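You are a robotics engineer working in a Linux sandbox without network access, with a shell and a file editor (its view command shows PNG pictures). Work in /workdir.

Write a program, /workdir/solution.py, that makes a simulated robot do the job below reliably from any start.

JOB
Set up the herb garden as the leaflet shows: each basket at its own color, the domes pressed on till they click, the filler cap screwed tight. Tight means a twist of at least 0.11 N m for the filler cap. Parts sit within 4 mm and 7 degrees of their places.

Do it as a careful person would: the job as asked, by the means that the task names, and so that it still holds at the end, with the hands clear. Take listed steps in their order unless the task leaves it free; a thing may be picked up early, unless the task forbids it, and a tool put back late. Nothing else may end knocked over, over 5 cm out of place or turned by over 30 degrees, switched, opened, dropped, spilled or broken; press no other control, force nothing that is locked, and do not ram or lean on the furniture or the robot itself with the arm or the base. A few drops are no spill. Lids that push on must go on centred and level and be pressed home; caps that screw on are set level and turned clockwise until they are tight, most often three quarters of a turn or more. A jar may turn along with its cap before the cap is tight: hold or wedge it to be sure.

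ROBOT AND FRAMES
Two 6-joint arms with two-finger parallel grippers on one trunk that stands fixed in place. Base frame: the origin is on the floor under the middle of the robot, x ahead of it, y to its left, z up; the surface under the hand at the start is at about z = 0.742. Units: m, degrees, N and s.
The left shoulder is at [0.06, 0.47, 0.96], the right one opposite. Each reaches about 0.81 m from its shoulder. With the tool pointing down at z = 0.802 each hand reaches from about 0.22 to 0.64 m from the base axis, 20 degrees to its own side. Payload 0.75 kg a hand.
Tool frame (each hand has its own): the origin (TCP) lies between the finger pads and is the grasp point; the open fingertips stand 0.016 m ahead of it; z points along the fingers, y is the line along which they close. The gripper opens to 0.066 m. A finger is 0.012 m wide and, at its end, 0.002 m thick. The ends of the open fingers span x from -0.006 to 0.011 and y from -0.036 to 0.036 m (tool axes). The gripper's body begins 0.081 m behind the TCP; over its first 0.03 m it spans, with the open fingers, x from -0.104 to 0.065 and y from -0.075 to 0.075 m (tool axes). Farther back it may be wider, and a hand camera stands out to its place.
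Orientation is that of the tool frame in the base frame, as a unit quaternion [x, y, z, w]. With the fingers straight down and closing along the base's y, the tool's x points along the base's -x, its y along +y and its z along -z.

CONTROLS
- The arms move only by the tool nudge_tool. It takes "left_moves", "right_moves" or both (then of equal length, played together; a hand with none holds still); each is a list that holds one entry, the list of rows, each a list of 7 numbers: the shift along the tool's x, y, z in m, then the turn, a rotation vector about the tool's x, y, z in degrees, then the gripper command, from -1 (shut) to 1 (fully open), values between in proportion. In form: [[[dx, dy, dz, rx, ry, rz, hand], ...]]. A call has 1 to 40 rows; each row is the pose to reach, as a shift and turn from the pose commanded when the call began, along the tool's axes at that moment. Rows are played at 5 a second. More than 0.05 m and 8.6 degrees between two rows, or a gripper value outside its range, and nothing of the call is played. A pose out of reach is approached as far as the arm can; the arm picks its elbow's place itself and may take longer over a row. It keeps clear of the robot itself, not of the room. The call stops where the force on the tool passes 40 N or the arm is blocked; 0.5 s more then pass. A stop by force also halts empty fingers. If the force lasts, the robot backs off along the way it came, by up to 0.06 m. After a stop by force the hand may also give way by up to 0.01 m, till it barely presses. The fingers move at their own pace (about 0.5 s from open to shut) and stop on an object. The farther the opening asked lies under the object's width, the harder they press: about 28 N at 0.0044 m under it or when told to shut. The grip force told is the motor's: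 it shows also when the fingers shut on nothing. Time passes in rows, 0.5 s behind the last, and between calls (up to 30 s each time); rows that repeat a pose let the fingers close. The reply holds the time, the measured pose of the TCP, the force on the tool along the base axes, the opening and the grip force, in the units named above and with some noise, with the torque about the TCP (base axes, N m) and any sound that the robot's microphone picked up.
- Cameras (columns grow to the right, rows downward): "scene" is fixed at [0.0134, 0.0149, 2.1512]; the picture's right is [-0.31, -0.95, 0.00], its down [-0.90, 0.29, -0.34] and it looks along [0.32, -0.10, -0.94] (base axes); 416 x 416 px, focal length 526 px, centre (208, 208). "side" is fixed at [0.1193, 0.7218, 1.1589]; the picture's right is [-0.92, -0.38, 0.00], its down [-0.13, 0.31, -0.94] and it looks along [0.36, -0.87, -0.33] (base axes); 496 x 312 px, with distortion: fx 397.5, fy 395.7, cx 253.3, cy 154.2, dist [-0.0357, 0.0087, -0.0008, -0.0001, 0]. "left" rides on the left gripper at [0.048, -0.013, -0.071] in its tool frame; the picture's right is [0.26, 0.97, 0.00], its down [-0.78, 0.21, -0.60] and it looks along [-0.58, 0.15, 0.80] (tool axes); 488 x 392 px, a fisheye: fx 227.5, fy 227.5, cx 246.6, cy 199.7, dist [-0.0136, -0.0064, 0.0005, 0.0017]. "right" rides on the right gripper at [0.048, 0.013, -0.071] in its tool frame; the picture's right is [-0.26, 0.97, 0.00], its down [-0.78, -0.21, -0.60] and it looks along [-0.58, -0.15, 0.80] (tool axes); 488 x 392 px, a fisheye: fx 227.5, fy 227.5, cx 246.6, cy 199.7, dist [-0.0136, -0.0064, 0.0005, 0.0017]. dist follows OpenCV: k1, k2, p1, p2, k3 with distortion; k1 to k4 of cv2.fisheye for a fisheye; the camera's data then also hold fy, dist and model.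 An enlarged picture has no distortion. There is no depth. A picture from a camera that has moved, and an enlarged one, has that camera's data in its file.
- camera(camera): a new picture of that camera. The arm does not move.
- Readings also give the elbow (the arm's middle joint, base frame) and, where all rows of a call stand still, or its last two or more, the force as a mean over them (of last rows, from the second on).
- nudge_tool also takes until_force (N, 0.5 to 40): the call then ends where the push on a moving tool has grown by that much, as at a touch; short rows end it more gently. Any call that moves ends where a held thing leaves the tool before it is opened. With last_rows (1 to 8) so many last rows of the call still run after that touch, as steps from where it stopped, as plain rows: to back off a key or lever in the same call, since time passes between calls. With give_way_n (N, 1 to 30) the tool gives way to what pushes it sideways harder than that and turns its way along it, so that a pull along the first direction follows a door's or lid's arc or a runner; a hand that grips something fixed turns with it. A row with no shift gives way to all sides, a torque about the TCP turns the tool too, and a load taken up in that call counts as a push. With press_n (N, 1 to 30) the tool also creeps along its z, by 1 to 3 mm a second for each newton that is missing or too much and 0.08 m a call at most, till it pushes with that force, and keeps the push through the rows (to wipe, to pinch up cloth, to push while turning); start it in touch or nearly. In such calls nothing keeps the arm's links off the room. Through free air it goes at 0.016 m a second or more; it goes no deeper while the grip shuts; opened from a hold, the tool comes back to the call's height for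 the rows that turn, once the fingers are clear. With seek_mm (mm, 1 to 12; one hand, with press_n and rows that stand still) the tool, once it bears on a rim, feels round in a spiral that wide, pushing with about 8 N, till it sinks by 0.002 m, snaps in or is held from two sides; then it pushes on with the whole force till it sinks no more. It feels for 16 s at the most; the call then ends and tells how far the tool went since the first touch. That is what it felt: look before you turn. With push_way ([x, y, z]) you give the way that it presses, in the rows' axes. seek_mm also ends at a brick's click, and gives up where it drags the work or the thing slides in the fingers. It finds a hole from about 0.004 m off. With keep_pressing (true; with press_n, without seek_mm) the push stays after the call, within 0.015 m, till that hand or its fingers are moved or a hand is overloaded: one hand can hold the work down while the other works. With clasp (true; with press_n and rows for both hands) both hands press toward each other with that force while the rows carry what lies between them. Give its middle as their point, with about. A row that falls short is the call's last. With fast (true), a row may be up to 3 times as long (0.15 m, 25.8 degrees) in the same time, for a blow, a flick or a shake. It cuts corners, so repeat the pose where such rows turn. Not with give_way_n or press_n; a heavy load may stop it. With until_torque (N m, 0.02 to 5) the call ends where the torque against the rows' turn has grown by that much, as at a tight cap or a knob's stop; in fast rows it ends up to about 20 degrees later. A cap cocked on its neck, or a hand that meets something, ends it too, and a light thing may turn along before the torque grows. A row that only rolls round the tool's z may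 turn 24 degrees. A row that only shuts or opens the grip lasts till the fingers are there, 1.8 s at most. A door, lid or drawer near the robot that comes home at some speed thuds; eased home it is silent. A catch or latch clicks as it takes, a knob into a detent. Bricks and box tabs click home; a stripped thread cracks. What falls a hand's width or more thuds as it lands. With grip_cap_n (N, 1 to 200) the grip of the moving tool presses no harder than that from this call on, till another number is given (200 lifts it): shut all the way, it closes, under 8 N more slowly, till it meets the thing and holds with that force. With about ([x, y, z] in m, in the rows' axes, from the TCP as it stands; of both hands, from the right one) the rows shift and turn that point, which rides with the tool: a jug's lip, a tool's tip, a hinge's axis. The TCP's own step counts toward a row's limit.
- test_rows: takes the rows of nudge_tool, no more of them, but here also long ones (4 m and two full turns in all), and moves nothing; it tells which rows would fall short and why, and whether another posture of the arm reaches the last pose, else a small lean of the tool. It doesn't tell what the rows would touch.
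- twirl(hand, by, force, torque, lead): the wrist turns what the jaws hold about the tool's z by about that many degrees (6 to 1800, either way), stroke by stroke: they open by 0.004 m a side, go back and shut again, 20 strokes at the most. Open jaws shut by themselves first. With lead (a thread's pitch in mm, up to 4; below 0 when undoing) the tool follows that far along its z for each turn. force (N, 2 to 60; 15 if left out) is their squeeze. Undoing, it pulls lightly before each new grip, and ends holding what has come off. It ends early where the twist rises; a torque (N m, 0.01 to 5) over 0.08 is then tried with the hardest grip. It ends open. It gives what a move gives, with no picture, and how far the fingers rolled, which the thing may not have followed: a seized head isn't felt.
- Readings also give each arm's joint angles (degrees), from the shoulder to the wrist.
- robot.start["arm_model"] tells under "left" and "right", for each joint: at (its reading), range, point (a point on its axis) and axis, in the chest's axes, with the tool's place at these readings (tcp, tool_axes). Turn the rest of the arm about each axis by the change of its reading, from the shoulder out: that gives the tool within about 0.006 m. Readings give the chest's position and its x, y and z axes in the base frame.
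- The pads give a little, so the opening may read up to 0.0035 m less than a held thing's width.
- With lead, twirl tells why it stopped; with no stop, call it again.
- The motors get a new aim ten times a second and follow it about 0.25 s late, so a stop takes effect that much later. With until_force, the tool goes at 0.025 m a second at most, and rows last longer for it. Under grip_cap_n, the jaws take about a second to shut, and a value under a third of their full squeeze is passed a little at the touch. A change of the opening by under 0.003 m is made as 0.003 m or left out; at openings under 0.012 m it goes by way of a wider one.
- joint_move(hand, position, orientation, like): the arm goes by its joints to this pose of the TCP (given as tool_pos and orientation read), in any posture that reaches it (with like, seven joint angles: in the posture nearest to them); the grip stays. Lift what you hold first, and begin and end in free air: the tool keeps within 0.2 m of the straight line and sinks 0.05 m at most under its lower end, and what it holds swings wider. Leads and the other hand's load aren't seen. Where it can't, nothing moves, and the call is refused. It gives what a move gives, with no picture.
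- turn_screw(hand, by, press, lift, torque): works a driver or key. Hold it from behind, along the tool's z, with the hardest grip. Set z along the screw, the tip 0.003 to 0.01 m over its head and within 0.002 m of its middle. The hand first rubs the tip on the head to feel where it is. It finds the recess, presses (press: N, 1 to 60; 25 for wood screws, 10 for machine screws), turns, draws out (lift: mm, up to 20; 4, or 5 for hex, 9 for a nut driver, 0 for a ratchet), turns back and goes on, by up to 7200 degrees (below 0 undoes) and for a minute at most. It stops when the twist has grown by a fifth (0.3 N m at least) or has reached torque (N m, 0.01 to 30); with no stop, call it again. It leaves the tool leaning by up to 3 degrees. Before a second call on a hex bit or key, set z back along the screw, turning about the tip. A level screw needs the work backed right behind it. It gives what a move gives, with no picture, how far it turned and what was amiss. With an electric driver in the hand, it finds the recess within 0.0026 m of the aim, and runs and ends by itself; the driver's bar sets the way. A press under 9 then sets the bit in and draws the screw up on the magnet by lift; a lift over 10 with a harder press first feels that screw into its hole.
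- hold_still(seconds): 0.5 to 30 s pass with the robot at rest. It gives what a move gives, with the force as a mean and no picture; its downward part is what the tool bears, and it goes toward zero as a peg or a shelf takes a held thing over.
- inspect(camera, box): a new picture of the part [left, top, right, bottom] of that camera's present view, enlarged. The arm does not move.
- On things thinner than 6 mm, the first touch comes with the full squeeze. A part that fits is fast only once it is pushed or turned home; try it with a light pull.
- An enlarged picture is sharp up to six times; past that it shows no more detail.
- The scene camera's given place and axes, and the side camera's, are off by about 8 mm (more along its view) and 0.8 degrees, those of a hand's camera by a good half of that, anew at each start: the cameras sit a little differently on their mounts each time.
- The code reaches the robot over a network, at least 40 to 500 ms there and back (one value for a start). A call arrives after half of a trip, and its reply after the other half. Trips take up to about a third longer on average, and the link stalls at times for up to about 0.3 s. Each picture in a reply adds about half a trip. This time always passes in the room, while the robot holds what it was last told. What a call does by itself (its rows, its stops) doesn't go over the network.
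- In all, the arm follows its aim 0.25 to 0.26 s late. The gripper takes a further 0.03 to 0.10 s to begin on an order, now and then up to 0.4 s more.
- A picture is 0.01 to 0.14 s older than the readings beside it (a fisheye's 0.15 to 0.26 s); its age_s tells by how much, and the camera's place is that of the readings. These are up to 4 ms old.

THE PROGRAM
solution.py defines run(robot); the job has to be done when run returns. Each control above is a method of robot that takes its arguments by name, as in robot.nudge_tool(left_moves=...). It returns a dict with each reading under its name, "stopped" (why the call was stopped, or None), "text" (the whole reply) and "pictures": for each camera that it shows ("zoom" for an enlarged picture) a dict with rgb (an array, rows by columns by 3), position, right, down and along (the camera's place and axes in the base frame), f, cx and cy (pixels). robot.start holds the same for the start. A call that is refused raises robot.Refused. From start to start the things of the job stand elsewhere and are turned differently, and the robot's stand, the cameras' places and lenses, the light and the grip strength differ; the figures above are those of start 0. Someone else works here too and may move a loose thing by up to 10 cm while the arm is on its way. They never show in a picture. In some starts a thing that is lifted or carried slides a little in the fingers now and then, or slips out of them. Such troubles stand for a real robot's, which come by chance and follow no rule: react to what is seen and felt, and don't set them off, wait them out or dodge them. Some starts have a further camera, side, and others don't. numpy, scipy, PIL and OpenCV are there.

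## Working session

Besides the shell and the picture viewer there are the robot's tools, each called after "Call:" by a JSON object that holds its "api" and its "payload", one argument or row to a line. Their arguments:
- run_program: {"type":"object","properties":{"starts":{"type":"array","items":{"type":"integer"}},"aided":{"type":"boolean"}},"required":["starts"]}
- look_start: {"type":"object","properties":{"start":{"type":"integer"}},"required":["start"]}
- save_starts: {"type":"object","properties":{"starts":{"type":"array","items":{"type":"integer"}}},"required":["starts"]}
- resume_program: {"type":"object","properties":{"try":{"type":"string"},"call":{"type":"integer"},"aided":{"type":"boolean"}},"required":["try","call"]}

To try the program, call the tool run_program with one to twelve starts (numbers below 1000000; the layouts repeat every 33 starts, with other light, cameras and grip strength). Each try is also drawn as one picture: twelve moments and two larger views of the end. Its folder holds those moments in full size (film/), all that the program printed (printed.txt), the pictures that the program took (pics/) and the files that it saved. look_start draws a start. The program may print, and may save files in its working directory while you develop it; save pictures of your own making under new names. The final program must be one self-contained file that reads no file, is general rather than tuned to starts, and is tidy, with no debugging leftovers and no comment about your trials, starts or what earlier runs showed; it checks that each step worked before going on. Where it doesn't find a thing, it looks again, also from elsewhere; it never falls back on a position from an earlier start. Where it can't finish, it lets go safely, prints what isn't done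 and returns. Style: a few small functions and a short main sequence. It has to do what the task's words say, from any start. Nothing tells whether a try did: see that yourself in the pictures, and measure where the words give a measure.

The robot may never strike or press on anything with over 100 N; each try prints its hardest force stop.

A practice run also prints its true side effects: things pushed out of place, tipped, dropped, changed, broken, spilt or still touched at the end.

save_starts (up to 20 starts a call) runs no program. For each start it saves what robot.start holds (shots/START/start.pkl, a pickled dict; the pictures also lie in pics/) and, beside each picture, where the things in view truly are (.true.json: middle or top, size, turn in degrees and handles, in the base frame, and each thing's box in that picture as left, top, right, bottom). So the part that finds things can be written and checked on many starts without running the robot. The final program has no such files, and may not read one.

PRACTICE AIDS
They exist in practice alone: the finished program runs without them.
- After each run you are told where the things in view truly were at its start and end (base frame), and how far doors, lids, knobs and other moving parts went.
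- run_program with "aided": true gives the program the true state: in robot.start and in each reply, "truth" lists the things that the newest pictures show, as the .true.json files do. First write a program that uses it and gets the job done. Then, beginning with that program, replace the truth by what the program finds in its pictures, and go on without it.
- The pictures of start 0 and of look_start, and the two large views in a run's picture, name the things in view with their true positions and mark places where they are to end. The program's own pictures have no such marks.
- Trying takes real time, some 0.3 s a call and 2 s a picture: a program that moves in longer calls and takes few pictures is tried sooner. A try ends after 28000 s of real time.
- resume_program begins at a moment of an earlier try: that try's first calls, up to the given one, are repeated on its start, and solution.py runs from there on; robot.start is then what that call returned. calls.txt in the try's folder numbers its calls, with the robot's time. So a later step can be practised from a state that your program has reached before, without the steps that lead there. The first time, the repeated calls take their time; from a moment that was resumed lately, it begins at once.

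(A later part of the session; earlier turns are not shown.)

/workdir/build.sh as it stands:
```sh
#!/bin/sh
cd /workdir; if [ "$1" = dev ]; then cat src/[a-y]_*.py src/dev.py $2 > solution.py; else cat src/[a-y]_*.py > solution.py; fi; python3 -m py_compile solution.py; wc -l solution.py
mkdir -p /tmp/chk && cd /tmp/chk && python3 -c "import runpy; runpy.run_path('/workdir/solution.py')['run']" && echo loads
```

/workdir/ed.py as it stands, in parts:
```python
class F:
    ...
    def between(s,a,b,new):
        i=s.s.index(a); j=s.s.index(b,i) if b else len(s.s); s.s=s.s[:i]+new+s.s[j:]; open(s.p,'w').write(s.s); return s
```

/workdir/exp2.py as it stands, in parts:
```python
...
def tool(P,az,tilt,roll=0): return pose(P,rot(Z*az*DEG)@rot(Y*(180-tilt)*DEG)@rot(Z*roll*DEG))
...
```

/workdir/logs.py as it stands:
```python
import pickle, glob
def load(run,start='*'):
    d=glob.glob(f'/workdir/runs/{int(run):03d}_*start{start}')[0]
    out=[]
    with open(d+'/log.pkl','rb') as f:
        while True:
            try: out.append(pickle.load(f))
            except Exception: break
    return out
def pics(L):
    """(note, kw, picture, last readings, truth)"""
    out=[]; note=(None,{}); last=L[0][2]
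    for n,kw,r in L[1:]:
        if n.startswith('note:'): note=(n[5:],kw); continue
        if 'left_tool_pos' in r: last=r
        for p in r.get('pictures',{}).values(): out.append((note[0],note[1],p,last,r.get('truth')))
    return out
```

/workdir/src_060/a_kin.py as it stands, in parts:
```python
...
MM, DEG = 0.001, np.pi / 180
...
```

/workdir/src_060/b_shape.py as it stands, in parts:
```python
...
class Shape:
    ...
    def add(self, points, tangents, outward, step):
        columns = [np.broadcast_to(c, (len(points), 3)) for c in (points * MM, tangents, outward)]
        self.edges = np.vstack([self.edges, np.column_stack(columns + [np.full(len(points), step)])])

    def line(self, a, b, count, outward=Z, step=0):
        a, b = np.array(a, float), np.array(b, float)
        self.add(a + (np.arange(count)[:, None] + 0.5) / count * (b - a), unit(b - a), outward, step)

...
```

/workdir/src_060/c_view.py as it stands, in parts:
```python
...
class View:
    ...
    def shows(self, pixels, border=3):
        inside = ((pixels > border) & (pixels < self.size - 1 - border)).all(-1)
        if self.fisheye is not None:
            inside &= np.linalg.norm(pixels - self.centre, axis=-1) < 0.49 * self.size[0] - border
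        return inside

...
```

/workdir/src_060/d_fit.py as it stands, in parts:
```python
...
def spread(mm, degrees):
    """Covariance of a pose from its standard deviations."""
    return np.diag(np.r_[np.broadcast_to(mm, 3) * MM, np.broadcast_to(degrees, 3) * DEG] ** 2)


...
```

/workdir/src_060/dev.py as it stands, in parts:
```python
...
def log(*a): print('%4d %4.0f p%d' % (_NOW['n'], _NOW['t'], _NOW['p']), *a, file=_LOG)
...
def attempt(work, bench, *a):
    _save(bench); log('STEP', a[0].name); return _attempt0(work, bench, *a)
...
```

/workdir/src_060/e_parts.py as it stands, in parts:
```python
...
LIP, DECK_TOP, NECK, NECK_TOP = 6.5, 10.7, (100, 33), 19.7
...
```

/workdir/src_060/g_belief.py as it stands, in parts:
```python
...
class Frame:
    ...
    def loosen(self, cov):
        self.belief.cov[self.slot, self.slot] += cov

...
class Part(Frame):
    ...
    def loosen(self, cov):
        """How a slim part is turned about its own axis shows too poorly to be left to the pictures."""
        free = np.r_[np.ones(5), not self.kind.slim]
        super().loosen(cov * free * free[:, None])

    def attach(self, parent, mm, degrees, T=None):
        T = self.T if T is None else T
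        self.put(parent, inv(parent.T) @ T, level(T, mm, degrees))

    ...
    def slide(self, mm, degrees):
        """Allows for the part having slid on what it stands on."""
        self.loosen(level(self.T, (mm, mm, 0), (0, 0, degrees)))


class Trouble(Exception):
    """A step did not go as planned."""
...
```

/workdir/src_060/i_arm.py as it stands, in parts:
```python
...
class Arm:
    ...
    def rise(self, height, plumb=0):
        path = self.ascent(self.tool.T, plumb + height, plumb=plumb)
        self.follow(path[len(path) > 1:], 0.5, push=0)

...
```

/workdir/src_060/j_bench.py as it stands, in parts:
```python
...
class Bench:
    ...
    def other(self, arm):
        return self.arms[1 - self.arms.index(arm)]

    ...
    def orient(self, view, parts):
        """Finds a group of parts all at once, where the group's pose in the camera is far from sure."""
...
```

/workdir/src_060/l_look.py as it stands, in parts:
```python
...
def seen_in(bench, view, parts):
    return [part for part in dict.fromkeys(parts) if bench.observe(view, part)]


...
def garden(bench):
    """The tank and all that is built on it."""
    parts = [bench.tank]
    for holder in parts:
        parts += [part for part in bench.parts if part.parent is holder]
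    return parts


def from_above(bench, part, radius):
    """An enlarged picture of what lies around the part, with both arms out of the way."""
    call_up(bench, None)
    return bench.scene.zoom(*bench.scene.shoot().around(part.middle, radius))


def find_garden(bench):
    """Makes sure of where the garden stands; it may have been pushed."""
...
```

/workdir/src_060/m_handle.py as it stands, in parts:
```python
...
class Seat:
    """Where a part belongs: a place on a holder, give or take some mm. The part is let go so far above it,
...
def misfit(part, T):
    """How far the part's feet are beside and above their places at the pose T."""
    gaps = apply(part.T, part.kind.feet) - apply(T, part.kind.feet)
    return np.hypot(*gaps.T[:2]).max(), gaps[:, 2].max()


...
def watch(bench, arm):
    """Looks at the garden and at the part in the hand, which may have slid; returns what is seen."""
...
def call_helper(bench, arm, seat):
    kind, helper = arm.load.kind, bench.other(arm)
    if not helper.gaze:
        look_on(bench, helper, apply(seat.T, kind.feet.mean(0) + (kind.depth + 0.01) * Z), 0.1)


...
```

```bash
cd /workdir && cat src/dev.py && cat res.sh && cat seg.sh && grep -n "STEP" runs/060_start171/dev.txt | head; sed -n 1,140p src/e_parts.py
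```

```text
import pickle as _pickle, time as _time
np.set_printoptions(precision=2, suppress=True, linewidth=220)
_LOG = open('dev.txt', 'w', buffering=1); _NOW = {'t': 0, 'n': 0, 'p': 0}
def log(*a): print('%4d %4.0f p%d' % (_NOW['n'], _NOW['t'], _NOW['p']), *a, file=_LOG)
class Recorder:
    """dev only: logs every call and reply"""
    def __init__(self, robot):
        self._r = robot; self.start = robot.start; self.Refused = robot.Refused
        self._f = open('log.pkl', 'wb')
        _pickle.dump(('start', {}, robot.start), self._f)
    def __getattr__(self, name):
        def call(**kw):
            r = getattr(self._r, name)(**kw)
            _NOW['n'] += 1; _NOW['t'] = r.get('t', _NOW['t']); _NOW['p'] += bool(r.get('pictures')); _NOW['r'] = r
            if r.get('truth'): _NOW['truth'] = r['truth']
            _pickle.dump((name, kw, r), self._f); self._f.flush()
            if not r.get('pictures'):
                for l in r['text'].split('\n'):
                    if l and not l.startswith(('t:', 'left_', 'right_', 'chest', 'left joints', 'right joints')): log('   TEXT', l)
            return r
        return call
_U6 = np.array([MM] * 3 + [DEG] * 3); _FITS = open('fits.pkl', 'wb')
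def _wrap(owner, name, after):
    f = owner[name] if isinstance(owner, dict) else getattr(owner, name)
    def g(*a, **k):
        r = f(*a, **k); after(r, *a, **k); return r
    owner.__setitem__(name, g) if isinstance(owner, dict) else setattr(owner, name, g)
_accept = Bench.accept
def _acc(bench, r, *a):
    name = getattr(r.frame, 'name', '-')
    if r.count:
        log('   fit', r.view.camera.name, name, '%.2f' % r.share, r.count, 'm %.2f' % r.merit, (twist(inv(r.frame.T) @ r.view.T @ r.T) / _U6).round(1))
        _pickle.dump((r.view.number, name, r.share, r.pixels, r.found), _FITS); _FITS.flush()
    return _accept(bench, r, *a)
Bench.accept = _acc
_wrap(View, '__init__', lambda r, v, *a: setattr(v, 'number', _NOW['p']))
_wrap(Arm, 'line', lambda r, arm, T, *a, **k: log('   line', arm.name, 'miss', (arm.tool.T - T)[:3, 3] / MM, rotvec(arm.tool.T @ inv(T)) / DEG, 'F', _NOW['r'][arm.name + '_wrist_force'], 'w %.1f' % (arm.width / MM), k.get('push', a)))
_wrap(globals(), 'travel', lambda r, b, arm, T: log('   travel', arm.name, T[:3, 3], 'miss', (arm.tool.T - T)[:3, 3] / MM, 'q', (arm.joints.read / DEG).round()))
_wrap(globals(), 'plan', lambda r, b, part, goal: log('PLAN', part.name, part.T[:2, 3], r[0].name, 'tilt %.0f' % (np.arctan2(-(part.T @ r[2])[2, 0], -(part.T @ r[2])[2, 2]) / DEG), 'width', r[1].width, 'stop', None if r[3] is None else r[3][:2, 3]))
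_wrap(globals(), 'bring', lambda r, b, arm, seat: _NOW.update(seat=seat))
_wrap(globals(), 'lower', lambda r, b, arm, P, *a: log(' LOWER %.0f' % ((apply(P[-1], arm.load.kind.feet) - apply(_NOW['seat'].T, arm.load.kind.feet))[:, 2].mean() / MM), 'beside %.1f above %.1f' % (r[0] / MM, misfit(arm.load, _NOW['seat'].T)[1] / MM), (twist(inv(_NOW['seat'].T) @ arm.load.T) / _U6).round(1), a))
_wrap(globals(), 'install', lambda r, b, part, seat: r and log('PLACED', part.name, (twist(inv(seat.T) @ part.T) / _U6).round(1)))
_wrap(Trouble, '__init__', lambda r, t, *a: log('TROUBLE', *a))
_wrap(Arm, 'follow', lambda r, arm, *a, **k: k.get('push') == 4 and log('   twist %.2f F' % arm.torque, _NOW['r'][arm.name + '_wrist_force'], 'z %.1f w %.1f' % (arm.tool.T[2, 3] / MM, arm.width / MM)))
_wrap(globals(), 'stroke', lambda r, arm, cap, *a: log(' STROKE', np.int32(r), (twist(cap.local) / _U6).round(1)))
_wrap(globals(), 'sink', lambda r, b, arm, seat: log(' FALL %.1f' % (r / MM), 'room %.1f' % (b.hand_room(arm.tool.T, arm.width, [(seat.holder.kind.shape, seat.holder.T)]) / MM)))
_wrap(globals(), 'label_colours', lambda r, b: log('LABELS', r))
_wrap(globals(), 'find_again', lambda r, b, part, *a: log('FOUND', part.name, getattr(part.parent, 'name', 'table'), part.middle, part.T[2, :3]))
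_wrap(Arm, 'grip', lambda r, arm, *a: log('   grip', a, 'w %.1f' % (arm.width / MM), _NOW['r'][arm.name + '_grasp_force']))
def _state(r, b, *a):
    for arm in b.arms: log('ARM', arm.name, arm.joints.zero / DEG, np.sqrt(np.diag(b.belief.cov)[arm.joints.slot]) / DEG, twist(inv(arm.foot) @ arm.shoulder.T) / _U6)
    log('table', twist(b.table.T) / _U6, 'missing', [p.name for p in b.parts if not p.parent])
    _pickle.dump([(p.name, p.T if p.parent else None) for p in b.parts], open('found.pkl', 'wb'))
_wrap(globals(), 'look_around', _state)
_OBS = open('obs.pkl', 'wb'); _ob = Bench.observe
def _observe(b, view, part):
    d = dict(p=view.number, part=b.parts.index(part), name=part.name, cam=view.camera.name, held=any(a.load is part for a in b.arms), doubt=b.doubt(view, part), jolt=part.jolt(), guess=inv(view.T) @ part.T,
             width=([round(a.width / MM) for a in b.arms if a.camera is view.camera] + [66])[0], local=view.camera.local.copy())
    ok = _ob(b, view, part); d.update(ok=ok, poses=[np.float32(inv(view.T) @ p.T) if p.located else None for p in b.parts], camT=view.T); _pickle.dump(d, _OBS); _OBS.flush(); return ok
Bench.observe = _observe
import copy as _copy
_STATES = open('states.pkl', 'wb')
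def _save(b):
    F = b.belief.frames; plain = lambda o: {k: _copy.deepcopy(v) for k, v in vars(o).items() if isinstance(v, (np.ndarray, float, int))}
    _pickle.dump((_NOW['n'], dict(frames=[(F.index(f.parent) if f.parent else None, plain(f)) for f in F], cov=b.belief.cov,
                 arms=[plain(a) for a in b.arms], top=np.packbits(b.top), clutter=np.packbits(b.clutter))), _STATES); _STATES.flush()
def _first(folder):
    try: return _pickle.load(open(folder + '/log.pkl', 'rb'))[2]
    except OSError: return _pickle.load(open('/workdir/shots/%s/start.pkl' % folder.split('start')[1], 'rb'))
def _load(robot, folder, call):
    start = robot.start; robot.start = _first(folder)
    b = Bench(robot); F = b.belief.frames; f = open(folder + '/states.pkl', 'rb'); n = -1
    while n != call: n, s = _pickle.load(f)
    for fr, (p, d) in zip(F, s['frames']): vars(fr).update(d); fr.parent = None if p is None else F[p]
    for a, d in zip(b.arms, s['arms']): vars(a).update({k: v for k, v in d.items() if k == 'command' or np.shape(v) == np.shape(getattr(a, k, None))})
    b.belief.cov = s['cov']; b.top = np.unpackbits(s['top']).reshape(b.top.shape)
    b.clutter = np.unpackbits(s.get('clutter', 0 * s['top'])).reshape(b.top.shape) > 0
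    return b
_attempt0 = attempt
def attempt(work, bench, *a):
    _save(bench); log('STEP', a[0].name); return _attempt0(work, bench, *a)
_run = run
def run(robot):
    t = _time.process_time()
    try: _run(Recorder(robot))
    finally: log('END cpu %.0f' % (_time.process_time() - t))
#!/bin/sh
# res.sh try stepcall count [extra.py]
cd /workdir; (cat xr.py; echo "_COUNT=$3"; echo "_which=lambda r: ('/workdir/runs/$1', $2, '')"; [ -n "$4" ] && cat $4) > x4.py; ./build.sh dev x4.py
#!/bin/sh
# seg.sh run start from to [grep pattern]
awk -v a=$3 -v b=$4 '$1>=a && $1<=b' runs/$(printf %03d ${1#0})_*start$2/dev.txt | grep -E "${5:-.}" | sed 's/  */ /g; s/ () {}//; s/\[ /[/g; s/ \]/]/g' | cut -d' ' -f2,4- | cut -c1-125
135:  37   80 p19 STEP pump
171:  61  127 p28 STEP deck
224:  93  172 p44 STEP filler cap


# ---------------------------------------------------------------- the kit (mm; z up from each part's foot)

RIM, FLOOR, CRADLE, SOCKET, SOCKET_FLOOR = 67, 6, (-70, 24), (0, 67.5), 30
LIP, DECK_TOP, NECK, NECK_TOP = 6.5, 10.7, (100, 33), 19.7
HOLES = [(57 * k, -12) for k in range(-2, 3)]
FLANGE, LAMP_SOCKET = 36, (0, 46)


def tank_shape():
    s = Shape(box(-150, 150, -55, -51, 0, 65.4), box(-150, 150, 51, 55, 0, 65.4), box(-150, -146, -55, 55, 0, 65.4),
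              box(146, 150, -55, 55, 0, 65.4), box(-150, 150, -55, 55, 0, FLOOR), box(-15.5, 15.5, 55, 80, 0, 65.7))
    s.frame(-150, 150, -55, 55, 65.4, (30, 14), gap=6)
    s.frame(-146.2, 146.2, -51.2, 51.2, 65.4, (10, 4), 1, gap=6)
    s.frame(-150, 150, -55, 55, 0.2, (20, 8), gap=6)
    s.frame(-11.4, 11.4, 59.2, 75.9, 65.7, (7, 6), 1, gap=1)
    s.line((-15, 80, 65.7), (15, 80, 65.7), 6, Y)
    x, y = CRADLE
    for e in (-1, 1):
        s.line((e * 15.5, 57, 65.7), (e * 15.5, 80, 65.7), 5, e * X)
        s.line((e * 15.5, 80, 5), (e * 15.5, 80, 65), 5, e * X)
        s.line((x + e * 24, y - 17, 13.8), (x + e * 24, y + 17, 13.8), 4, e * X)
        for f in (-1, 1):
            s.line((x + e * 14, y + f * 19, 13.8), (x + e * 22, y + f * 19, 13.8), 2, f * Y)
    return s


def deck_shape():
    s = Shape(box(-150, 150, -55, 55, LIP, DECK_TOP), cone(12, DECK_TOP, 12, NECK_TOP, at=NECK),
              box(-145, 145, -50, 50, 0, LIP))
    s.frame(-150, 150, -55, 55, DECK_TOP, (30, 12), 1, gap=2)
    s.frame(-150, 150, -55, 55, LIP, (30, 12), 1, gap=2)
    for x, y in HOLES:
        s.circle(15.5, DECK_TOP, 16, x, y)
        s.frame(x - 22.1, x + 22.1, -52, -36.7, DECK_TOP + 0.2, (6, 3), -1, gap=1)
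    s.circle(12, NECK_TOP, 12, *NECK)
    s.circle(9, NECK_TOP, 12, *NECK, step=1)
    s.block(-29.8, 29.8, 22, 34, 7, 30.8, 2.5, (4, 1, 1))
    return s


def basket_shape():
    s = Shape(cone(12.4, 0, 14.7, FLANGE), cone(21, FLANGE, 21, 39), cone(15.5, 39, 15.5, 50))
    for r, z, count in ((15.5, 50, 24), (13.4, 50, 24), (21, FLANGE, 32), (21, 39, 32), (12.4, 0.2, 24)):
        s.circle(r, z, count)
    s.side((0, 0, 0), 12.4, (0, 0, FLANGE), 14.7, 8)
    s.side((0, 0, 39), 15.5, (0, 0, 50), 15.5, 3)
    return s


def sponge_shape():
    s = Shape(cone(9.1, 0, 11.9, 34), cone(11.9, 34, 11.8, 56))
    s.circle(11.8, 56, 24)
    s.circle(9.1, 0.1, 24)
    s.circle(3, 56.1, 6, step=1)
    s.side((0, 0, 0), 9.1, (0, 0, 34), 11.9, 10)
    s.side((0, 0, 34), 11.9, (0, 0, 56), 11.8, 7)
    return s


def dome_shape():
    s = Shape(cone(19.1, 0, 18.95, 21), cone(18.95, 21, 15.8, 28.3), cone(15.8, 28.3, 8.4, 31.5))
    s.circle(19.1, 0.1, 48)
    s.side((0, 0, 0), 19.1, (0, 0, 21), 18.95, 8)
    s.shoulder(8.3, 21.3, 10.5, 40)
    s.circle(16, 28.8, 40, step=-2)
    return s


def pump_shape():
    s = Shape(cone(5, 34, 5, 46))
    s.block(-19.9, 19.9, -14.9, 14.9, 0, 33.8, 2.5, (10, 8, 8))
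    s.circle(5, 46, 14)
    s.circle(3.2, 46, 10, step=1)
    return s


def cap_shape():
    s = Shape(cone(16.5, 0, 16.2, 15.3, 4, 17))
    s.circle(16.5, 0.2, 40)
    s.circle(16.2, 15.3, 32)
    s.circle(12.6, -0.1, 32, step=1)
    s.side((0, 0, 0), 16.5, (0, 0, 14), 16.5, 5)
    return s


def post_shape():
    s = Shape()
    s.block(-10.75, 10.75, -7.9, 7.9, -79.9, 79.9, 0.3, (8, 6, 24))
    return s


def lamp_shape():
    s = Shape()
    s.block(-109.9, 109.9, -58.4, -8.2, 0.3, 18, 4, (30, 10, 2))
    s.block(-15.3, 15.3, -9, 36, 0.2, 17.9, 0.6, (0, 10, 0))
    s.block(-15.3, 15.3, 33.8, 58.4, 0, 30.6, 0.3, (8, 6, 6))
    for x in np.linspace(50, 90, 7):
        for e in (-1, 1):
            s.frame(e * x - 1, e * x + 1, -47.3, -19.3, 18.2, (1, 2), 1)
    return s


def leaflet_shape():
    s = Shape(Solid([(x, y, z) for x in (-210, 210) for y, z in ((0, 0), (0, 4), (150.5, 265), (150.5, 0))]))
    s.line((-210, 0, 3), (210, 0, 3), 30, -Y)
    s.line((-210, 150.5, 265), (210, 150.5, 265), 30, Y)
    for e in (-1, 1):
        s.line((e * 210, 0, 4), (e * 210, 150.5, 265), 20, e * X)
    return s


TIP, OPEN, SPARE = np.array([4.2, 0, 15]) * MM, 66 * MM, 10 * MM
SIGHT = np.linspace((0.048, 0, -0.071), TIP, 30)[:22]  # from the hand's camera toward the fingertips


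@cache
def finger_shape(width):
    """Both fingers in the tool's frame, at an opening in mm."""
    s = Shape()
    for e in (-1, 1):
        def at(x, y, z):
            return np.array([x, e * (y + width / 2), z])
        tip = [at(x, y, 16.3) for x in (-0.6, 8.9) for y in (0, 1.7)]
        root = [at(x, y, z) for x, z in ((19.3, -38), (-26, -53), (19, -53)) for y in (6.3, 26.7)]
        bulge = [at(x, y, z) for x, z in ((19, -38), (27.5, -48), (27, -55), (-26, -53), (20, -82), (-20, -82))
                 for y in (7, 27)]
        s.solids += [Solid(tip + root), Solid(bulge)]
        s.line(at(8, 0, 16.5), at(0.3, -0.2, 16.1), 8, Z, 1)
        s.line(at(-0.6, -0.2, 16), at(-25.1, 6.6, -51), 24, -X, 1)
        s.line(at(8.7, 1.66, 16.54), at(16.6, 20.5, -24.1), 20, e * Y, 1)
        s.line(at(11, 1.17, 5.7), at(19.3, 5.9, -37.6), 6, X)
        s.line(at(2.3, 1.9, -2), at(-16.8, 7.1, -55), 8, X)
    return s


@cache
def gripper_shape(width):
    """Fingers, rail, camera, side block and wrist."""
```

```bash
cd /workdir && sed -n 140,230p src/e_parts.py; cat ent.py; python3 ent.py 57 58 60 | tail -45
```

```text
    """Fingers, rail, camera, side block and wrist."""
    return Shape(*finger_shape(width).solids, box(-25, 25, -75, 75, -105, -81), box(38, 65, -25, 25, -90, -67),
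                 box(-104, -50, -24, 24, -150, -97), box(-34, 34, -40, 40, -220, -105))


def gripper_dots(width):
    return gripper_shape(round(min(width, OPEN) / MM)).dots


def turns(count):
    return [pose(turn=Z * 2 * np.pi * k / count) for k in range(count)]


@dataclass(eq=False)
class Grip:
    """A way to hold a part: the tool's pose in the part's frame."""
    T: np.ndarray
    width: float
    cost: float


def grips(point, width, headings=(0,), tilts=range(-40, 51, 10), cost=0):
    """Grips with the fingertips at a point, in mm. Tilted fingers reach a little past it."""
    return [Grip(pose(np.array(point) * MM, Z * heading * DEG) @ pose(4 * MM * np.sin(tilt * DEG) * X, Y * (180 - tilt) * DEG)
                 @ pose(-TIP), width * MM, cost) for heading in headings for tilt in tilts]


def side_grips(height, width, heading=0):
    """Grips across a part that has toppled."""
    return grips((0, 0, height), width, [heading], (70, 90, -90, -110, -130), 2)


def end_grips(length, tilts=(0,)):
    """Grips on the foot and the top of a part that has toppled."""
    lying = pose(length / 2 * MM * Z, X * np.pi / 2)
    return [Grip(lying @ grip.T @ pose(3 * MM * Z), grip.width, 8) for grip in grips((0, 0, 0), length, (0, 180), tilts)]


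class Kind:
    """What is known of a sort of part: alike are the turns that leave it the same; its weight and the squeeze
    that it bears are in N. Its feet are the points that go into its seat, by depth and with so much play, in mm.
    On its way in, its leading edge dips by lean degrees, along x and y; a part that goes over its seat dips the other
    edge. rests are the turns in degrees with which it can lie on the table, the usual one first, and fallen more grips
    for the others. Soft parts give in a grip."""

    def __init__(self, shape, alike, ways=(), weight=0, squeeze=28, soft=False, depth=0, play=1, feet=(0 * X,),
                 lean=(0, 0), rests=(0 * X,), fallen=()):
        self.shape, self.alike, self.round = shape, np.array(alike), len(alike) > 4
        self.weight, self.squeeze, self.soft, self.lean = weight, squeeze, soft, np.r_[lean, 0] * DEG
        self.depth, self.play, self.feet = depth * MM, play * MM, np.array(feet) * MM
        self.grips = [grip for grip in ways if shape.distance(apply(grip.T, gripper_dots(grip.width + SPARE))).min() > MM]
        self.rests, self.fallen = [self.lying(turn * DEG) for turn in rests], list(fallen)
        self.middle = (shape.corners().max(0) + shape.corners().min(0)) / 2
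        self.slim = np.hypot(*shape.corners().T[:2]).max() < 22 * MM

    def lying(self, turn):
        """The part's pose on the table after this turn."""
        return pose(-Z * apply(pose(turn=turn), self.shape.corners())[:, 2].min(), turn)

    def headings(self, rest, count):
        """Such a pose in so many headings, as far as they differ."""
        return [T @ rest for T in turns(1 if self.round and rest[2, 2] > 0.9 else count)]


ROUND, FAR = turns(24), range(20, 61, 5)
LEAFLET, TANK = Kind(leaflet_shape(), turns(1)), Kind(tank_shape(), turns(1))
PUMP = Kind(pump_shape(), turns(2), grips((0, 0, 24), 40, (90,)) + grips((0, 0, 24), 30)
            + grips((0, 0, 38), 10, range(0, 180, 30), (0, 10, 20), 3) + grips((0, 0, 41), 10, range(0, 180, 30), FAR, 4),
            weight=0.6, depth=8, feet=((-20, 0, 0), (20, 0, 0)), lean=(4, 5), rests=(0 * X, 90 * X, 90 * Y),
            fallen=side_grips(17, 40, 90) + side_grips(17, 30) + end_grips(46, range(-90, 90, 15)))
DECK = Kind(deck_shape(), turns(1), grips((0, 28, 19), 12, (0, 180)) + grips((0, 27, 19), 59.6, (90, -90), cost=8),
            weight=2.2, depth=LIP, play=0.9, feet=((-145, 0, 0), (145, 0, 0), (0, -50, 0), (0, 50, 0)), lean=(0.7, 2.5))
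CAP = Kind(cap_shape(), ROUND, grips((0, 0, 8), 33), squeeze=18, depth=3, rests=(0 * X, 90 * X, 180 * X),
           fallen=side_grips(8, 33) + grips((0, 0, 8), 33, tilts=(-155, 180, 155), cost=2))
BASKET = Kind(basket_shape(), ROUND, grips((0, 0, 45), 31) + grips((0, 0, 46), 31, tilts=FAR, cost=2),
              squeeze=15, depth=FLANGE, play=2, rests=(0 * X, 76.6 * X), fallen=side_grips(18, 27))
SPONGE = Kind(sponge_shape(), ROUND, grips((0, 0, 47), 23.6) + grips((-2, 0, 51), 23.6, tilts=FAR, cost=3), squeeze=6,
              soft=True, depth=47, play=2.5, rests=(0 * X, 86 * X), fallen=side_grips(38, 23.6) + end_grips(56))
DOME = Kind(dome_shape(), ROUND, grips((0, 0, 14), 38) + grips((-1, 0, 17), 38, tilts=FAR, cost=3), squeeze=8,
            soft=True, depth=11, play=1.2, lean=(-10, -10), rests=(0 * X, 90 * X), fallen=side_grips(12, 38))
POST = Kind(post_shape(), [T @ U for T in turns(2) for U in (pose(), pose(turn=X * np.pi))],
            grips((0, 0, 20), 22, (90,), range(-130, -29, 10)) + grips((0, 0, 20), 16, (0,), range(-130, -29, 10), 1)
            + grips((0, 0, 55), 22, (90,), (-50, -40), 12) + grips((0, 0, 55), 16, (0,), (-50, -40), 12),
            weight=0.6, depth=36, play=0.7, feet=((-11, 0, -80), (11, 0, -80)), lean=(7, 9), rests=(90 * X, 90 * Y))
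LAMP = Kind(lamp_shape(), turns(1), grips((0, 5, 8), 30.6, (90, -90)) + grips((0, 16, 8), 30.6, (90, -90), cost=1)
            + grips((0, 3, 12), 30.6, (90,), FAR, 3) + grips((0, 7, 14), 30.6, (90,), FAR, 4)
            + grips((0, 2, 15), 30.6, (90,), FAR, 8)
            + grips((30, -33.3, 8), 50, (0, 180), cost=3) + grips((-30, -33.3, 8), 50, (0, 180), cost=3),
            weight=1.5, depth=26, play=0.7, feet=((-11, 46, 0), (11, 46, 0)), lean=(-6, -8))
import glob,re,sys,collections,numpy as np
D=collections.defaultdict(list); A=collections.defaultdict(list)
dep={'pump':2,'deck':0.5,'filler':-1,'basket':30,'sponge':41,'dome':5,'post':30,'lamp':20}
for run in sys.argv[1:]:
  for f in glob.glob(f'runs/{int(run):03d}_*/dev.txt'):
    st=f.split('start')[1].split('/')[0]; cur=None; n=0; prev=None
    for l in open(f):
        w=l.split()
        if 'STEP' in l: cur='basket' if 'basket' in l else w[4]; n=0; prev=None
        elif 'LOWER' in l:
            if prev=='()' and w[-1]=='(0,)': n+=1; A[cur].append(float(w[w.index('above')+1])-dep[cur])
            prev=w[-1]
        elif 'PLACED' in l and n: D[cur].append((n,st))
for k,v in D.items():
    print(k,sorted(collections.Counter(n for n,_ in v).items()),[x for x in v if x[0]>4])
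    print('    ',np.histogram(np.clip(A[k],0,7.9),np.arange(0,8.1,.5))[0])
pump [(1, 35), (3, 1)] []
     [23  8  1  1  3  1  0  0  0  0  0  0  0  0  0  1]
deck [(1, 33), (2, 3)] []
     [9 6 9 7 4 1 0 1 1 1 0 0 0 0 0 0]
filler [(1, 23), (2, 6), (3, 4), (4, 2)] []
     [ 6 17  9  4  1  5  4 10  2  2  0  0  0  0  0  0]
basket [(1, 174), (2, 1)] []
     [116  37  13   6   2   2   0   0   0   0   0   0   0   0   0   0]
sponge [(1, 175)] []
     [118  35  10   6   5   1   0   0   0   0   0   0   0   0   0   0]
dome [(1, 167), (2, 7), (3, 1)] []
     [119  26  17   9   2   2   1   0   1   0   0   1   3   1   1   1]
post [(1, 28), (2, 3), (6, 1), (9, 1), (15, 1), (21, 1)] [(21, '148'), (6, '135'), (15, '163'), (9, '173')]
     [26  2  3  1  2  1  2  0  0 12  4 23  7  0  2  0]
lamp [(1, 32), (2, 1), (3, 2)] []
     [19  6  6  0  4  0  0  0  0  0  0  0  4  1  0  0]
```

```bash
cd /workdir && ./seg.sh 060 171 93 150 'LOWER|line|TROUBLE|grip|fit .* deck|TEXT|FALL|PLAN' | head -70; cat xr.py
```

```text
93 p44 fit right deck 0.84 180 m 2.05 [1.4 0.1 -1.5 -0.4 -0.5 -0.1]
93 p44 PLAN filler cap [0.36 -0.38] right tilt 0 width 0.033 stop None
97 p45 line right miss [0.37 0.15 0.5] [-0.07 0.06 -0.22] F [-4.0, -1.7, 1.9] w 43.3 ()
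98 p45 line right miss [-0.31 0.29 -0.16] [-0.15 0.01 0.] F [1.8, 0.0, 3.0] w 43.3 0
100 p46 grip (0, 18) w 31.7 16.3
102 p47 fit right deck 0.55 11 m 0.25 [-0. -0. 0. -0. -0. -0.]
104 p48 fit right deck 0.86 183 m 2.09 [-0.1 -0.7 0.2 -0. -0. -0.]
105 p48 line right miss [0.6 0.19 -0.53] [-0.23 0.11 -0.11] F [1.6, 0.3, 1.9] w 31.7 (None,)
106 p49 fit right deck 0.88 137 m 2.04 [0.2 -0.1 0.3 -0. -0. 0.]
106 p49 LOWER 7 beside 0.9 above 6.5 [-0.9 0.4 6.5 -0.1 0.2 -0.1] ()
107 p49 line right miss [0.3 0.23 3.19] [0.11 0.02 0.19] F [1.9, 0.4, 12.7] w 31.7 (0,)
108 p50 fit right deck 0.87 132 m 2.03 [-0. -0. 0.1 -0. -0. 0.]
108 p50 LOWER -1 beside 0.9 above 2.3 [-0.9 0.2 2.3 -0.7 -0. 0.1] (0,)
112 p51 line right miss [0.12 0.95 0.56] [0.14 0.08 0.19] F [7.2, 5.6, -1.8] w 31.7 (None,)
113 p52 fit right deck 0.90 142 m 2.07 [-0.1 -0.1 -0.2 -0. -0. 0.]
114 p53 fit left deck 0.88 202 m 2.19 [-0.3 0.4 -0.2 -0.2 0.1 0.]
114 p53 LOWER 7 beside 1.8 above 7.9 [-1.7 -0.1 7.9 0.3 0.3 0.2] ()
115 p53 line right miss [0.7 0.65 -0.75] [-0.14 -0.19 0.25] F [-5.5, -4.1, 0.1] w 31.7 (None,)
116 p54 fit right deck 0.92 136 m 2.05 [-0. -0. 0.2 0. -0. -0.]
117 p55 fit left deck 0.89 199 m 2.17 [-0.3 0.3 -0.1 -0.1 0. -0.]
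117 p55 LOWER 7 beside 1.3 above 6.4 [-1.1 0.5 6.4 0.3 -0.2 0.3] ()
118 p55 line right miss [-1.6 -0. -0.1] [0.01 0.38 -0.1] F [8.5, 6.0, -2.4] w 31.7 (None,)
119 p56 fit right deck 0.87 145 m 2.03 [0.5 -0.3 -0.1 0. -0. 0.]
120 p57 fit left deck 0.86 200 m 2.09 [-0.1 -0.1 -0.2 -0. 0. 0.1]
120 p57 LOWER 7 beside 1.7 above 7.0 [-0.5 -1.5 7. -0.3 0. -0.1] ()
121 p57 line right miss [0.25 0.17 3.58] [0.25 -0.36 -0.03] F [-6.8, -4.5, 9.9] w 31.7 (0,)
122 p58 fit right deck 0.86 133 m 2.01 [-0.1 0.4 0. 0. -0. -0.]
123 p59 fit left deck 0.88 185 m 2.13 [-0.3 0.3 -0.1 -0.1 0. -0.1]
123 p59 LOWER -1 beside 1.0 above 2.6 [-0.8 -0.1 2.6 0.2 0.1 -0.1] (0,)
125 p59 line right miss [0.57 -0.44 -0.33] [0.12 -0.25 0.45] F [1.0, 1.1, 2.6] w 31.7 (None,)
126 p60 fit right deck 0.90 139 m 2.05 [-0. -0.1 0.3 -0. -0. -0.1]
127 p61 fit left deck 0.89 199 m 2.18 [-0.3 0.3 -0. -0.1 0. -0.1]
127 p61 LOWER 7 beside 0.7 above 6.7 [-0.3 0.6 6.7 -0.1 -0.1 0.4] ()
128 p61 line right miss [2.33 0.19 2.87] [0.05 -0.31 -0.04] F [3.6, 2.8, 11.9] w 32.1 (0,)
129 p62 fit right deck 0.90 123 m 2.00 [-0.3 0.9 -0.1 0. 0.1 0.]
130 p63 fit left deck 0.89 187 m 2.17 [-0.2 -0.1 0.2 -0.1 -0. 0.]
130 p63 LOWER -1 beside 2.3 above 1.7 [-0.8 1.2 1.7 -1.9 -1.5 -0.2] (0,)
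132 p63 line right miss [3.99 0.95 5.38] [0.16 -0.59 0.02] F [8.5, 4.7, -5.2] w 32.1 (None,)
133 p64 fit right deck 0.91 120 m 1.84 [-0.5 1.7 10.7 -3.3 -2.9 0.9]
134 p65 fit left deck 0.85 187 m 2.13 [-0.2 0.3 -0.2 -0.2 0. 0.]
134 p65 LOWER -6 beside 5.2 above 0.1 [-0. 0.3 0.2 1.1 1.5 -1.] ()
135 p65 line right miss [3.49 0.62 4.9] [0.3 -0.77 0.22] F [-6.1, -4.7, -2.2] w 32.1 (None,)
136 p66 fit right deck 0.93 119 m 1.85 [0.1 0.9 10.4 -0.2 -1.2 1.1]
137 p67 fit left deck 0.85 187 m 2.03 [0.1 -0.5 -0.1 0.1 -0. 0.2]
137 p67 LOWER -5 beside 3.7 above 0.1 [0. 0.4 0.2 0.5 1.1 -0.9] ()
138 p67 line right miss [0.48 -0.9 -0.13] [-0.26 -0.27 -0.05] F [-5.3, -3.7, -3.8] w 32.1 (None,)
139 p68 fit right deck 0.93 120 m 1.95 [1.3 -1.1 4.9 0.1 -1.2 0.8]
140 p69 fit left deck 0.83 187 m 2.00 [0.1 -0.5 -0. 0.2 -0. 0.1]
140 p69 LOWER -0 beside 0.8 above -0.2 [0.1 0.5 -0.2 -0. 0.9 -0.8] ()
141 p69 line right miss [0.72 -0.75 2.87] [0.06 -0.19 0.] F [-6.3, -5.4, -1.7] w 32.1 (0,)
142 p70 fit right deck 0.94 120 m 1.99 [1.1 -1.4 0.9 0.2 -0.8 0.9]
143 p71 fit left deck 0.80 185 m 1.98 [0. -0.3 -0.1 0.2 -0. 0.1]
143 p71 LOWER -3 beside 0.7 above -0.2 [0.1 0.5 -0.2 -0. 1. -0.8] (0,)
145 p71 line right miss [1.64 0.57 3.43] [0.08 -0.3 0.14] F [-7.7, -5.5, -1.6] w 32.1 (None,)
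146 p72 fit right deck 0.96 120 m 1.93 [0.1 -0.2 9.1 0.3 -0.8 0.8]
147 p73 fit left deck 0.79 184 m 2.02 [-0.1 -0.1 0.1 -0.1 0.1 0.]
147 p73 LOWER -3 beside 2.1 above 0.0 [0. 0.3 0.1 0.3 0.9 -0.8] ()
148 p73 line right miss [1.15 -0.17 0.28] [0.37 0.02 0.13] F [-6.8, -5.2, -3.4] w 32.1 (None,)
149 p74 fit right deck 0.95 120 m 1.94 [0.1 -1.2 7. -0. -0.5 0.9]
150 p75 fit left deck 0.74 185 m 2.02 [0.2 0.3 0.1 -0.2 0.1 0.]
150 p75 LOWER -1 beside 1.1 above -0.1 [-0. 0.3 -0. 0.1 1. -0.8] ()

import glob as _glob
def _which(robot):
    for d in sorted(_glob.glob('/workdir/runs/*_start*'))[::-1]:
        try: calls = open(d + '/calls.txt').readlines(); lines = [l for l in open(d + '/dev.txt') if ' STEP ' in l]
        except Exception: continue
        if not _glob.glob(d + '/found.pkl'): continue
        for l in lines:
            w = l.split()
            if abs(float(calls[int(w[0]) - 1].split()[1]) - robot.start['t']) < 0.051:
                s = _pickle.load(open(d + '/log.pkl', 'rb'))[2]
                if np.allclose(s['chest position'], robot.start.get('chest position', s['chest position']), atol=2e-3): return d, int(w[0]), w[4]
def _run(robot):
    d, call, name = _which(robot); print(d, call, name); bench = _load(robot, d, call); count = _COUNT
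    try:
        for part, seat in steps(bench):
            if part.parent is not seat.holder or (part is bench.deck and count < _COUNT):
                attempt(install, bench, part, seat); count -= 1
                if not count: break
    except Trouble as t: print('Stopped', t)
    withdraw(bench)
def left_to_right(parts):
    return sorted(parts, key=lambda part: (not isinstance(part.parent, Part), -part.T[1, 3]))
```

```bash
cd /workdir && cat ed.py; cat st.py | head -40; ./seg.sh 060 171 150 200 'LOWER|TROUBLE|grip|fit .* (deck|tank)|TEXT|FALL|PLAN' | head -40; ls -la runs/060_start171 | head -20; sed -n 128,133p runs/060_start171/calls.txt | cut -c1-150
```

```text
class F:
    def __init__(s,name): s.p='/workdir/src/'+name+'.py'; s.s=open(s.p).read()
    def r(s,a,b):
        assert s.s.count(a)==1,(s.p,s.s.count(a),a); s.s=s.s.replace(a,b); open(s.p,'w').write(s.s); return s
    def between(s,a,b,new):
        i=s.s.index(a); j=s.s.index(b,i) if b else len(s.s); s.s=s.s[:i]+new+s.s[j:]; open(s.p,'w').write(s.s); return s
"""state(run,start,call) -> bench as saved at that call"""
from mock import *
import logs
def state(run,start,call):
    d=glob.glob(f'/workdir/runs/{int(run):03d}_*start{start}')[0]
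    class R:
        class Refused(Exception): pass
        start=pickle.load(open(d+'/log.pkl','rb'))[2] if os.path.exists(d+'/log.pkl') else pickle.load(open('/workdir/shots/%s/start.pkl'%d.split('start')[1],'rb'))
    if 'scene' not in R.start['pictures']: R.start=pickle.load(open('/workdir/shots/%s/start.pkl'%d.split('start')[1],'rb'))
    b=Bench(R); F=b.belief.frames; f=open(d+'/states.pkl','rb'); n=-1
    while n<call: n,s=pickle.load(f)
    for fr,(p,dd) in zip(F,s['frames']): vars(fr).update(dd); fr.parent=None if p is None else F[p]
    for a,dd in zip(b.arms,s['arms']): vars(a).update({k:v for k,v in dd.items() if k=='command' or np.shape(v)==np.shape(getattr(a,k,None))})
    b.belief.cov=s['cov']; b.top=np.unpackbits(s['top']).reshape(b.top.shape); b.clutter=np.unpackbits(s['clutter']).reshape(b.top.shape)>0
    return b
150 p75 fit left tank 0.88 83 m 1.59 [0. 0.1 0.1 0.1 -0.1 0.2]
150 p75 fit left deck 0.74 185 m 2.02 [0.2 0.3 0.1 -0.2 0.1 0.]
150 p75 LOWER -1 beside 1.1 above -0.1 [-0. 0.3 -0. 0.1 1. -0.8] ()
152 p76 fit right deck 0.95 120 m 1.98 [0. -1.7 5. 0.2 -1.1 0.7]
153 p77 fit left tank 0.88 85 m 1.64 [-0. 0.1 0.1 0. -0.1 0.2]
153 p77 fit left deck 0.82 179 m 2.01 [0.1 0.1 0.2 -0.3 0.2 0.1]
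153 p77 LOWER 0 beside 0.7 above -0.0 [-0. 0.2 0. 0.1 1.2 -0.8] ()
155 p78 fit right deck 0.93 120 m 2.01 [0.5 -1.3 -1.3 0.3 -1.3 1.]
156 p79 fit left tank 0.88 85 m 1.62 [-0. 0.1 0.1 0. -0.1 0.1]
156 p79 fit left deck 0.88 177 m 2.01 [0. -0. 0.1 -0.2 0.1 0.1]
156 p79 LOWER -2 beside 1.1 above 0.1 [0.1 0.3 0.1 -0.1 0.9 -0.8] (0,)
156 p79 FALL 0.0 room 4.0
157 p79 grip (0.0421,) w 42.2 0.1
159 p80 fit right deck 0.17 198 m 0.16 [0.2 0.1 -0.2 0. -0.1 -0.]
159 p80 TROUBLE it does not show in its place
166 p81 fit right tank 0.43 34 m 0.58 [-0.8 -0. 0.3 0. -0. 0.]
166 p81 fit right deck 0.18 218 m 0.03 [-0.1 0.9 0.4 0. -0. 0.]
168 p82 fit right tank 0.56 58 m 0.84 [0.4 0.2 -0. 0. 0. 0.]
168 p82 fit right deck 0.21 288 m 0.52 [-0.2 -0.1 0.1 -0. 0.1 -0.]
170 p83 fit right tank 0.65 13 m 0.29 [-0.2 0.4 0.1 -0. -0. 0.1]
170 p83 fit right deck 0.09 167 m -0.44 [-0. 0.4 0.5 -0. -0.1 0.1]
173 p85 fit scene tank 0.68 136 m 1.40 [-0.1 0.5 0.3 -0.1 0.1 -0.1]
173 p85 fit scene deck 0.21 332 m 0.37 [-0.1 -0.1 0. 0. -0. -0.]
184 p95 fit right tank 0.51 34 m 0.61 [-0.6 -0. 0.3 0. -0. 0.]
184 p95 fit right deck 0.13 220 m -0.33 [0. 0.8 0. 0. 0. -0.]
186 p96 fit right tank 0.48 54 m 0.77 [0.1 0. -0. -0. 0. 0.]
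186 p96 fit right deck 0.22 289 m 0.39 [-0.2 -0.1 0.3 -0. 0. 0.]
188 p97 fit right tank 0.67 14 m 0.45 [-0. 0.2 0.1 -0. -0. 0.1]
188 p97 fit right deck 0.11 172 m -0.33 [-0. 0.2 0.2 -0. -0. -0.]
total 450240
drwxr-xr-x   4 agent agent      4096 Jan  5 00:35 .
drwxr-xr-x 219 agent agent     12288 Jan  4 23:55 ..
-rw-r--r--   1 agent agent     34639 Jan  1  1970 calls.txt
-rw-r--r--   1 agent agent    113686 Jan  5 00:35 dev.txt
drwxr-xr-x   2 agent agent      4096 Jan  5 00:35 film
-rw-r--r--   1 agent agent   1302342 Jan  1  1970 film.png
-rw-r--r--   1 agent agent    979835 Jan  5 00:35 fits.pkl
-rw-r--r--   1 agent agent      3853 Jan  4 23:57 found.pkl
-rw-r--r--   1 agent agent 455398051 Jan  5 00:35 log.pkl
-rw-r--r--   1 agent agent   1740923 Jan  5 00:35 obs.pkl
drwxr-xr-x   2 agent agent     61440 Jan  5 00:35 pics
-rw-r--r--   1 agent agent       730 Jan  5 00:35 printed.txt
-rw-r--r--   1 agent agent    108473 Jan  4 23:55 solution.py
-rw-r--r--   1 agent agent   1237314 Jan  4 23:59 states.pkl
128 221.1 s nudge_tool
129 221.2 s camera
130 222.1 s inspect
131 224.1 s nudge_tool
132 225.5 s nudge_tool
133 225.7 s camera
```

```bash
cd /workdir && for d in runs/05[78]_* runs/060_*; do awk '$1>100 && $4=="fit" && $5=="scene" && $6=="deck" {printf "%s ", $7}' $d/dev.txt; done | tr ' ' '\n' | sort | uniq -c | tr '\n' ' '; echo; cat src/d_fit.py | sed -n 60,116p
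```

```text
      1 0.20       4 0.21       3 0.22       2 0.23       1 0.24       2 0.82       1 0.86       2 0.88       2 0.89       6 0.90       4 0.91       6 0.92       4 0.93       5 0.94       7 0.95       4 0.96       2 0.97       7 0.98       1 0.99 
    gaps = pixels - pixels[:, None]
    in_line = (np.abs((gaps * normals[:, None]).sum(2)) < 1.5) & (np.abs(normals @ normals.T) > 0.9)
    return 1 / (in_line * np.exp(-(gaps ** 2).sum(2) / 128)).sum(1)


class Fit:
    """Pose T of a part in a camera, found from a guess with the spread cov.

    share is the part of its outline that was found; edges that are faint or lost in glare are hardly missed. merit
    ranks fits of one part in one picture. info is the inverse covariance that the picture alone gives, pull the step
    from T to the picture's own best pose, times info.
    """

    def __init__(self, view, frame, edges_at, guess, cov):
        self.view, self.frame, self.T = view, frame, guess
        self.share, self.merit, self.count, self.middle = 0.0, -np.inf, 0, np.zeros(3)
        edges = edges_at(guess)
        if len(edges) < 8:
            return
        T, prior = search(view, edges, guess, cov), np.linalg.inv(cov + 1e-14 * np.eye(6))
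        for reach in (3, 2, 1.2):
            edges = edges_at(T)
            if len(edges) < 8:
                return
            pixels, normals = view.outline(edges, T)
            J = slopes(view, edges[:, :3], normals, T)
            grain = np.hypot(0.45, 0.2 * MM * np.linalg.norm(J[:, :3], axis=1))
            offsets, strengths = view.steps(pixels, normals, edges[:, 9], 3 * reach * grain.max())
            rows, step = np.arange(len(edges)), np.zeros(6)
            for _ in range(3):
                gaps = (offsets - (J @ step)[:, None]) / grain[:, None]
                pick = (np.minimum(strengths, 7) * np.exp(-0.25 * (gaps / reach) ** 2)).argmax(1)
                gap, clear = gaps[rows, pick], np.clip(strengths[rows, pick] - 0.5, 0, 1)
                weights = clear / (1 + (gap / reach) ** 2) ** 2 / grain ** 2 * min(0.5, 40 / len(edges))
                info, pull = J.T @ (J * weights[:, None]), J.T @ (weights * offsets[rows, pick])
                step = np.linalg.solve(info + prior, pull + prior @ twist(inv(T) @ guess))
            T = moved(T, step)
        self.T, self.info, self.pull, self.count = T, info, pull - info @ step, len(edges)
        self.pixels, self.middle, self.found = pixels, edges[:, :3].mean(0), clear * (np.abs(gap) < 2)
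        faint, glaring = np.abs(edges[:, 9]) > 1, view.sample(pixels).min(1) > 240
        lengths = stretches(pixels, normals) * np.maximum(self.found, np.select([faint, glaring], [0.01, 0.2], 1))
        hits = np.sqrt(np.clip((strengths[rows, pick] - 0.5) / 4, 1e-6, 1)) * np.exp(-(gap / 1.7) ** 2)
        self.share, self.merit = self.found @ lengths / lengths.sum(), np.log(hits @ lengths / np.sqrt(lengths.sum()) + 1e-9)


def wide_fit(view, frame, edges_at, cov, tries):
    """The best fit from several starts within a spread that is too wide for one; a far one has less merit."""
    def worth(fit):
        off = twist(inv(guess) @ fit.T)
        return fit.merit - 0.05 * np.sqrt(off @ np.linalg.solve(cov, off))
    guess = inv(view.T) @ frame.T
    edges = edges_at(guess)
    fits = [Fit(view, frame, lambda T: edges[::len(edges) // 300 + 1], moved(guess, step * (k > 0)), cov)
            for k, step in enumerate(np.random.default_rng(0).multivariate_normal(np.zeros(6), cov * tries / 40, tries))]
    fit = Fit(view, frame, edges_at, max(fits, key=worth).T, cov / 16)
    fit.merit = worth(fit)
    return fit
```

```bash
cd /workdir && cat > t.py <<'EOF'
from ed import F
F('l_look').between('def find_garden(bench):','def shows(','''def find_garden(bench):
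    """Makes sure of where the garden stands; it may have been pushed, or its deck drawn askew."""
    view, parts = from_above(bench, bench.tank, 0.3), garden(bench)
    seen = seen_in(bench, view, [part for part in parts if part in (bench.tank, bench.deck)])
    if not seen:
        bench.tank.slide(50, 15)
        if not bench.orient(view, parts):
            raise Trouble('the tank does not show')
    elif bench.deck in parts and bench.deck not in seen:
        bench.deck.loosen(spread((20, 20, 8), (4, 4, 10)))
        if not bench.orient(view, [bench.deck]):
            raise Trouble('the deck does not show')


''')
F('m_handle').r('''def enter(bench, arm, seat):''','''def caught(bench, arm, seat):
    """Lifts the part off the rim of its seat, and goes down again if it has caught after all and its holder comes along."""
    down = arm.tool.T
    arm.rise(min(arm.load.kind.depth, 7 * MM))
    call_helper(bench, arm, seat)
    if arm.load in watch(bench, arm) and misfit(arm.load, seat.T)[1] < 1.2 * MM:
        arm.line(down, push=0)
        return True
    return False


def enter(bench, arm, seat):''').r('''[1] < 2.7 * MM:
            return
        arm.rise(7 * MM)
        call_helper(bench, arm, seat)
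''','''[1] < 2.7 * MM or caught(bench, arm, seat):
            return
''').r('''        part.attach(seat.holder, (1.5, 1.5, 3), 3, seat.T)
''','''        part.attach(seat.holder, (1.5, 1.5, 3), 3, seat.T)
        find_garden(bench)
''')
F('y_main').r('''    yield bench.cap, Seat(bench.deck, (*NECK, NECK_TOP - 3), fasten=screw)
    yield on_tank  # the screwing may have shifted it
''','''    for fasten in (None, screw):
        yield bench.cap, Seat(bench.deck, (*NECK, NECK_TOP - 3), fasten=fasten)
        yield on_tank  # the cap may have drawn it along
''').r('''            done.discard(part)
            attempt(install, bench, part, seat)
            done.add(part)
''','''            stack = {other for other in bench.parts if part in (other, other.parent)}
            done -= stack
            attempt(install, bench, part, seat)
            done |= stack
''')
EOF
python3 t.py
cat > xp.py <<'EOF'

class _Replay:
    """logged replies first, then the robot"""
    def __init__(s, robot, folder, n):
        s._r, s._f, s._n, s.Refused = robot, open(folder + '/log.pkl', 'rb'), n, robot.Refused
        s.start = _pickle.load(s._f)[2]
    def __getattr__(s, name):
        def call(**kw):
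            if _NOW['n'] >= s._n: return getattr(s._r, name)(**kw)
            nm, _, r = _pickle.load(s._f)
            assert nm == name, (nm, name, _NOW['n'])
            return r
        return call
_caught = caught
def caught(bench, arm, seat):
    if _NOW['n'] >= _NEW:
        r = _caught(bench, arm, seat); log('CAUGHT', r, misfit(arm.load, seat.T)); return r
    arm.rise(7 * MM); call_helper(bench, arm, seat); return False
_steps = steps
def steps(bench): return islice(_steps(bench), 6)
_run1 = run
def run(robot):
    _run1(_Replay(robot, '/workdir/runs/060_start171', _NEW))
EOF
(cat xp.py; echo "_NEW=130") > x4.py; ./build.sh dev x4.py
```

```text
2263 solution.py
loads
```

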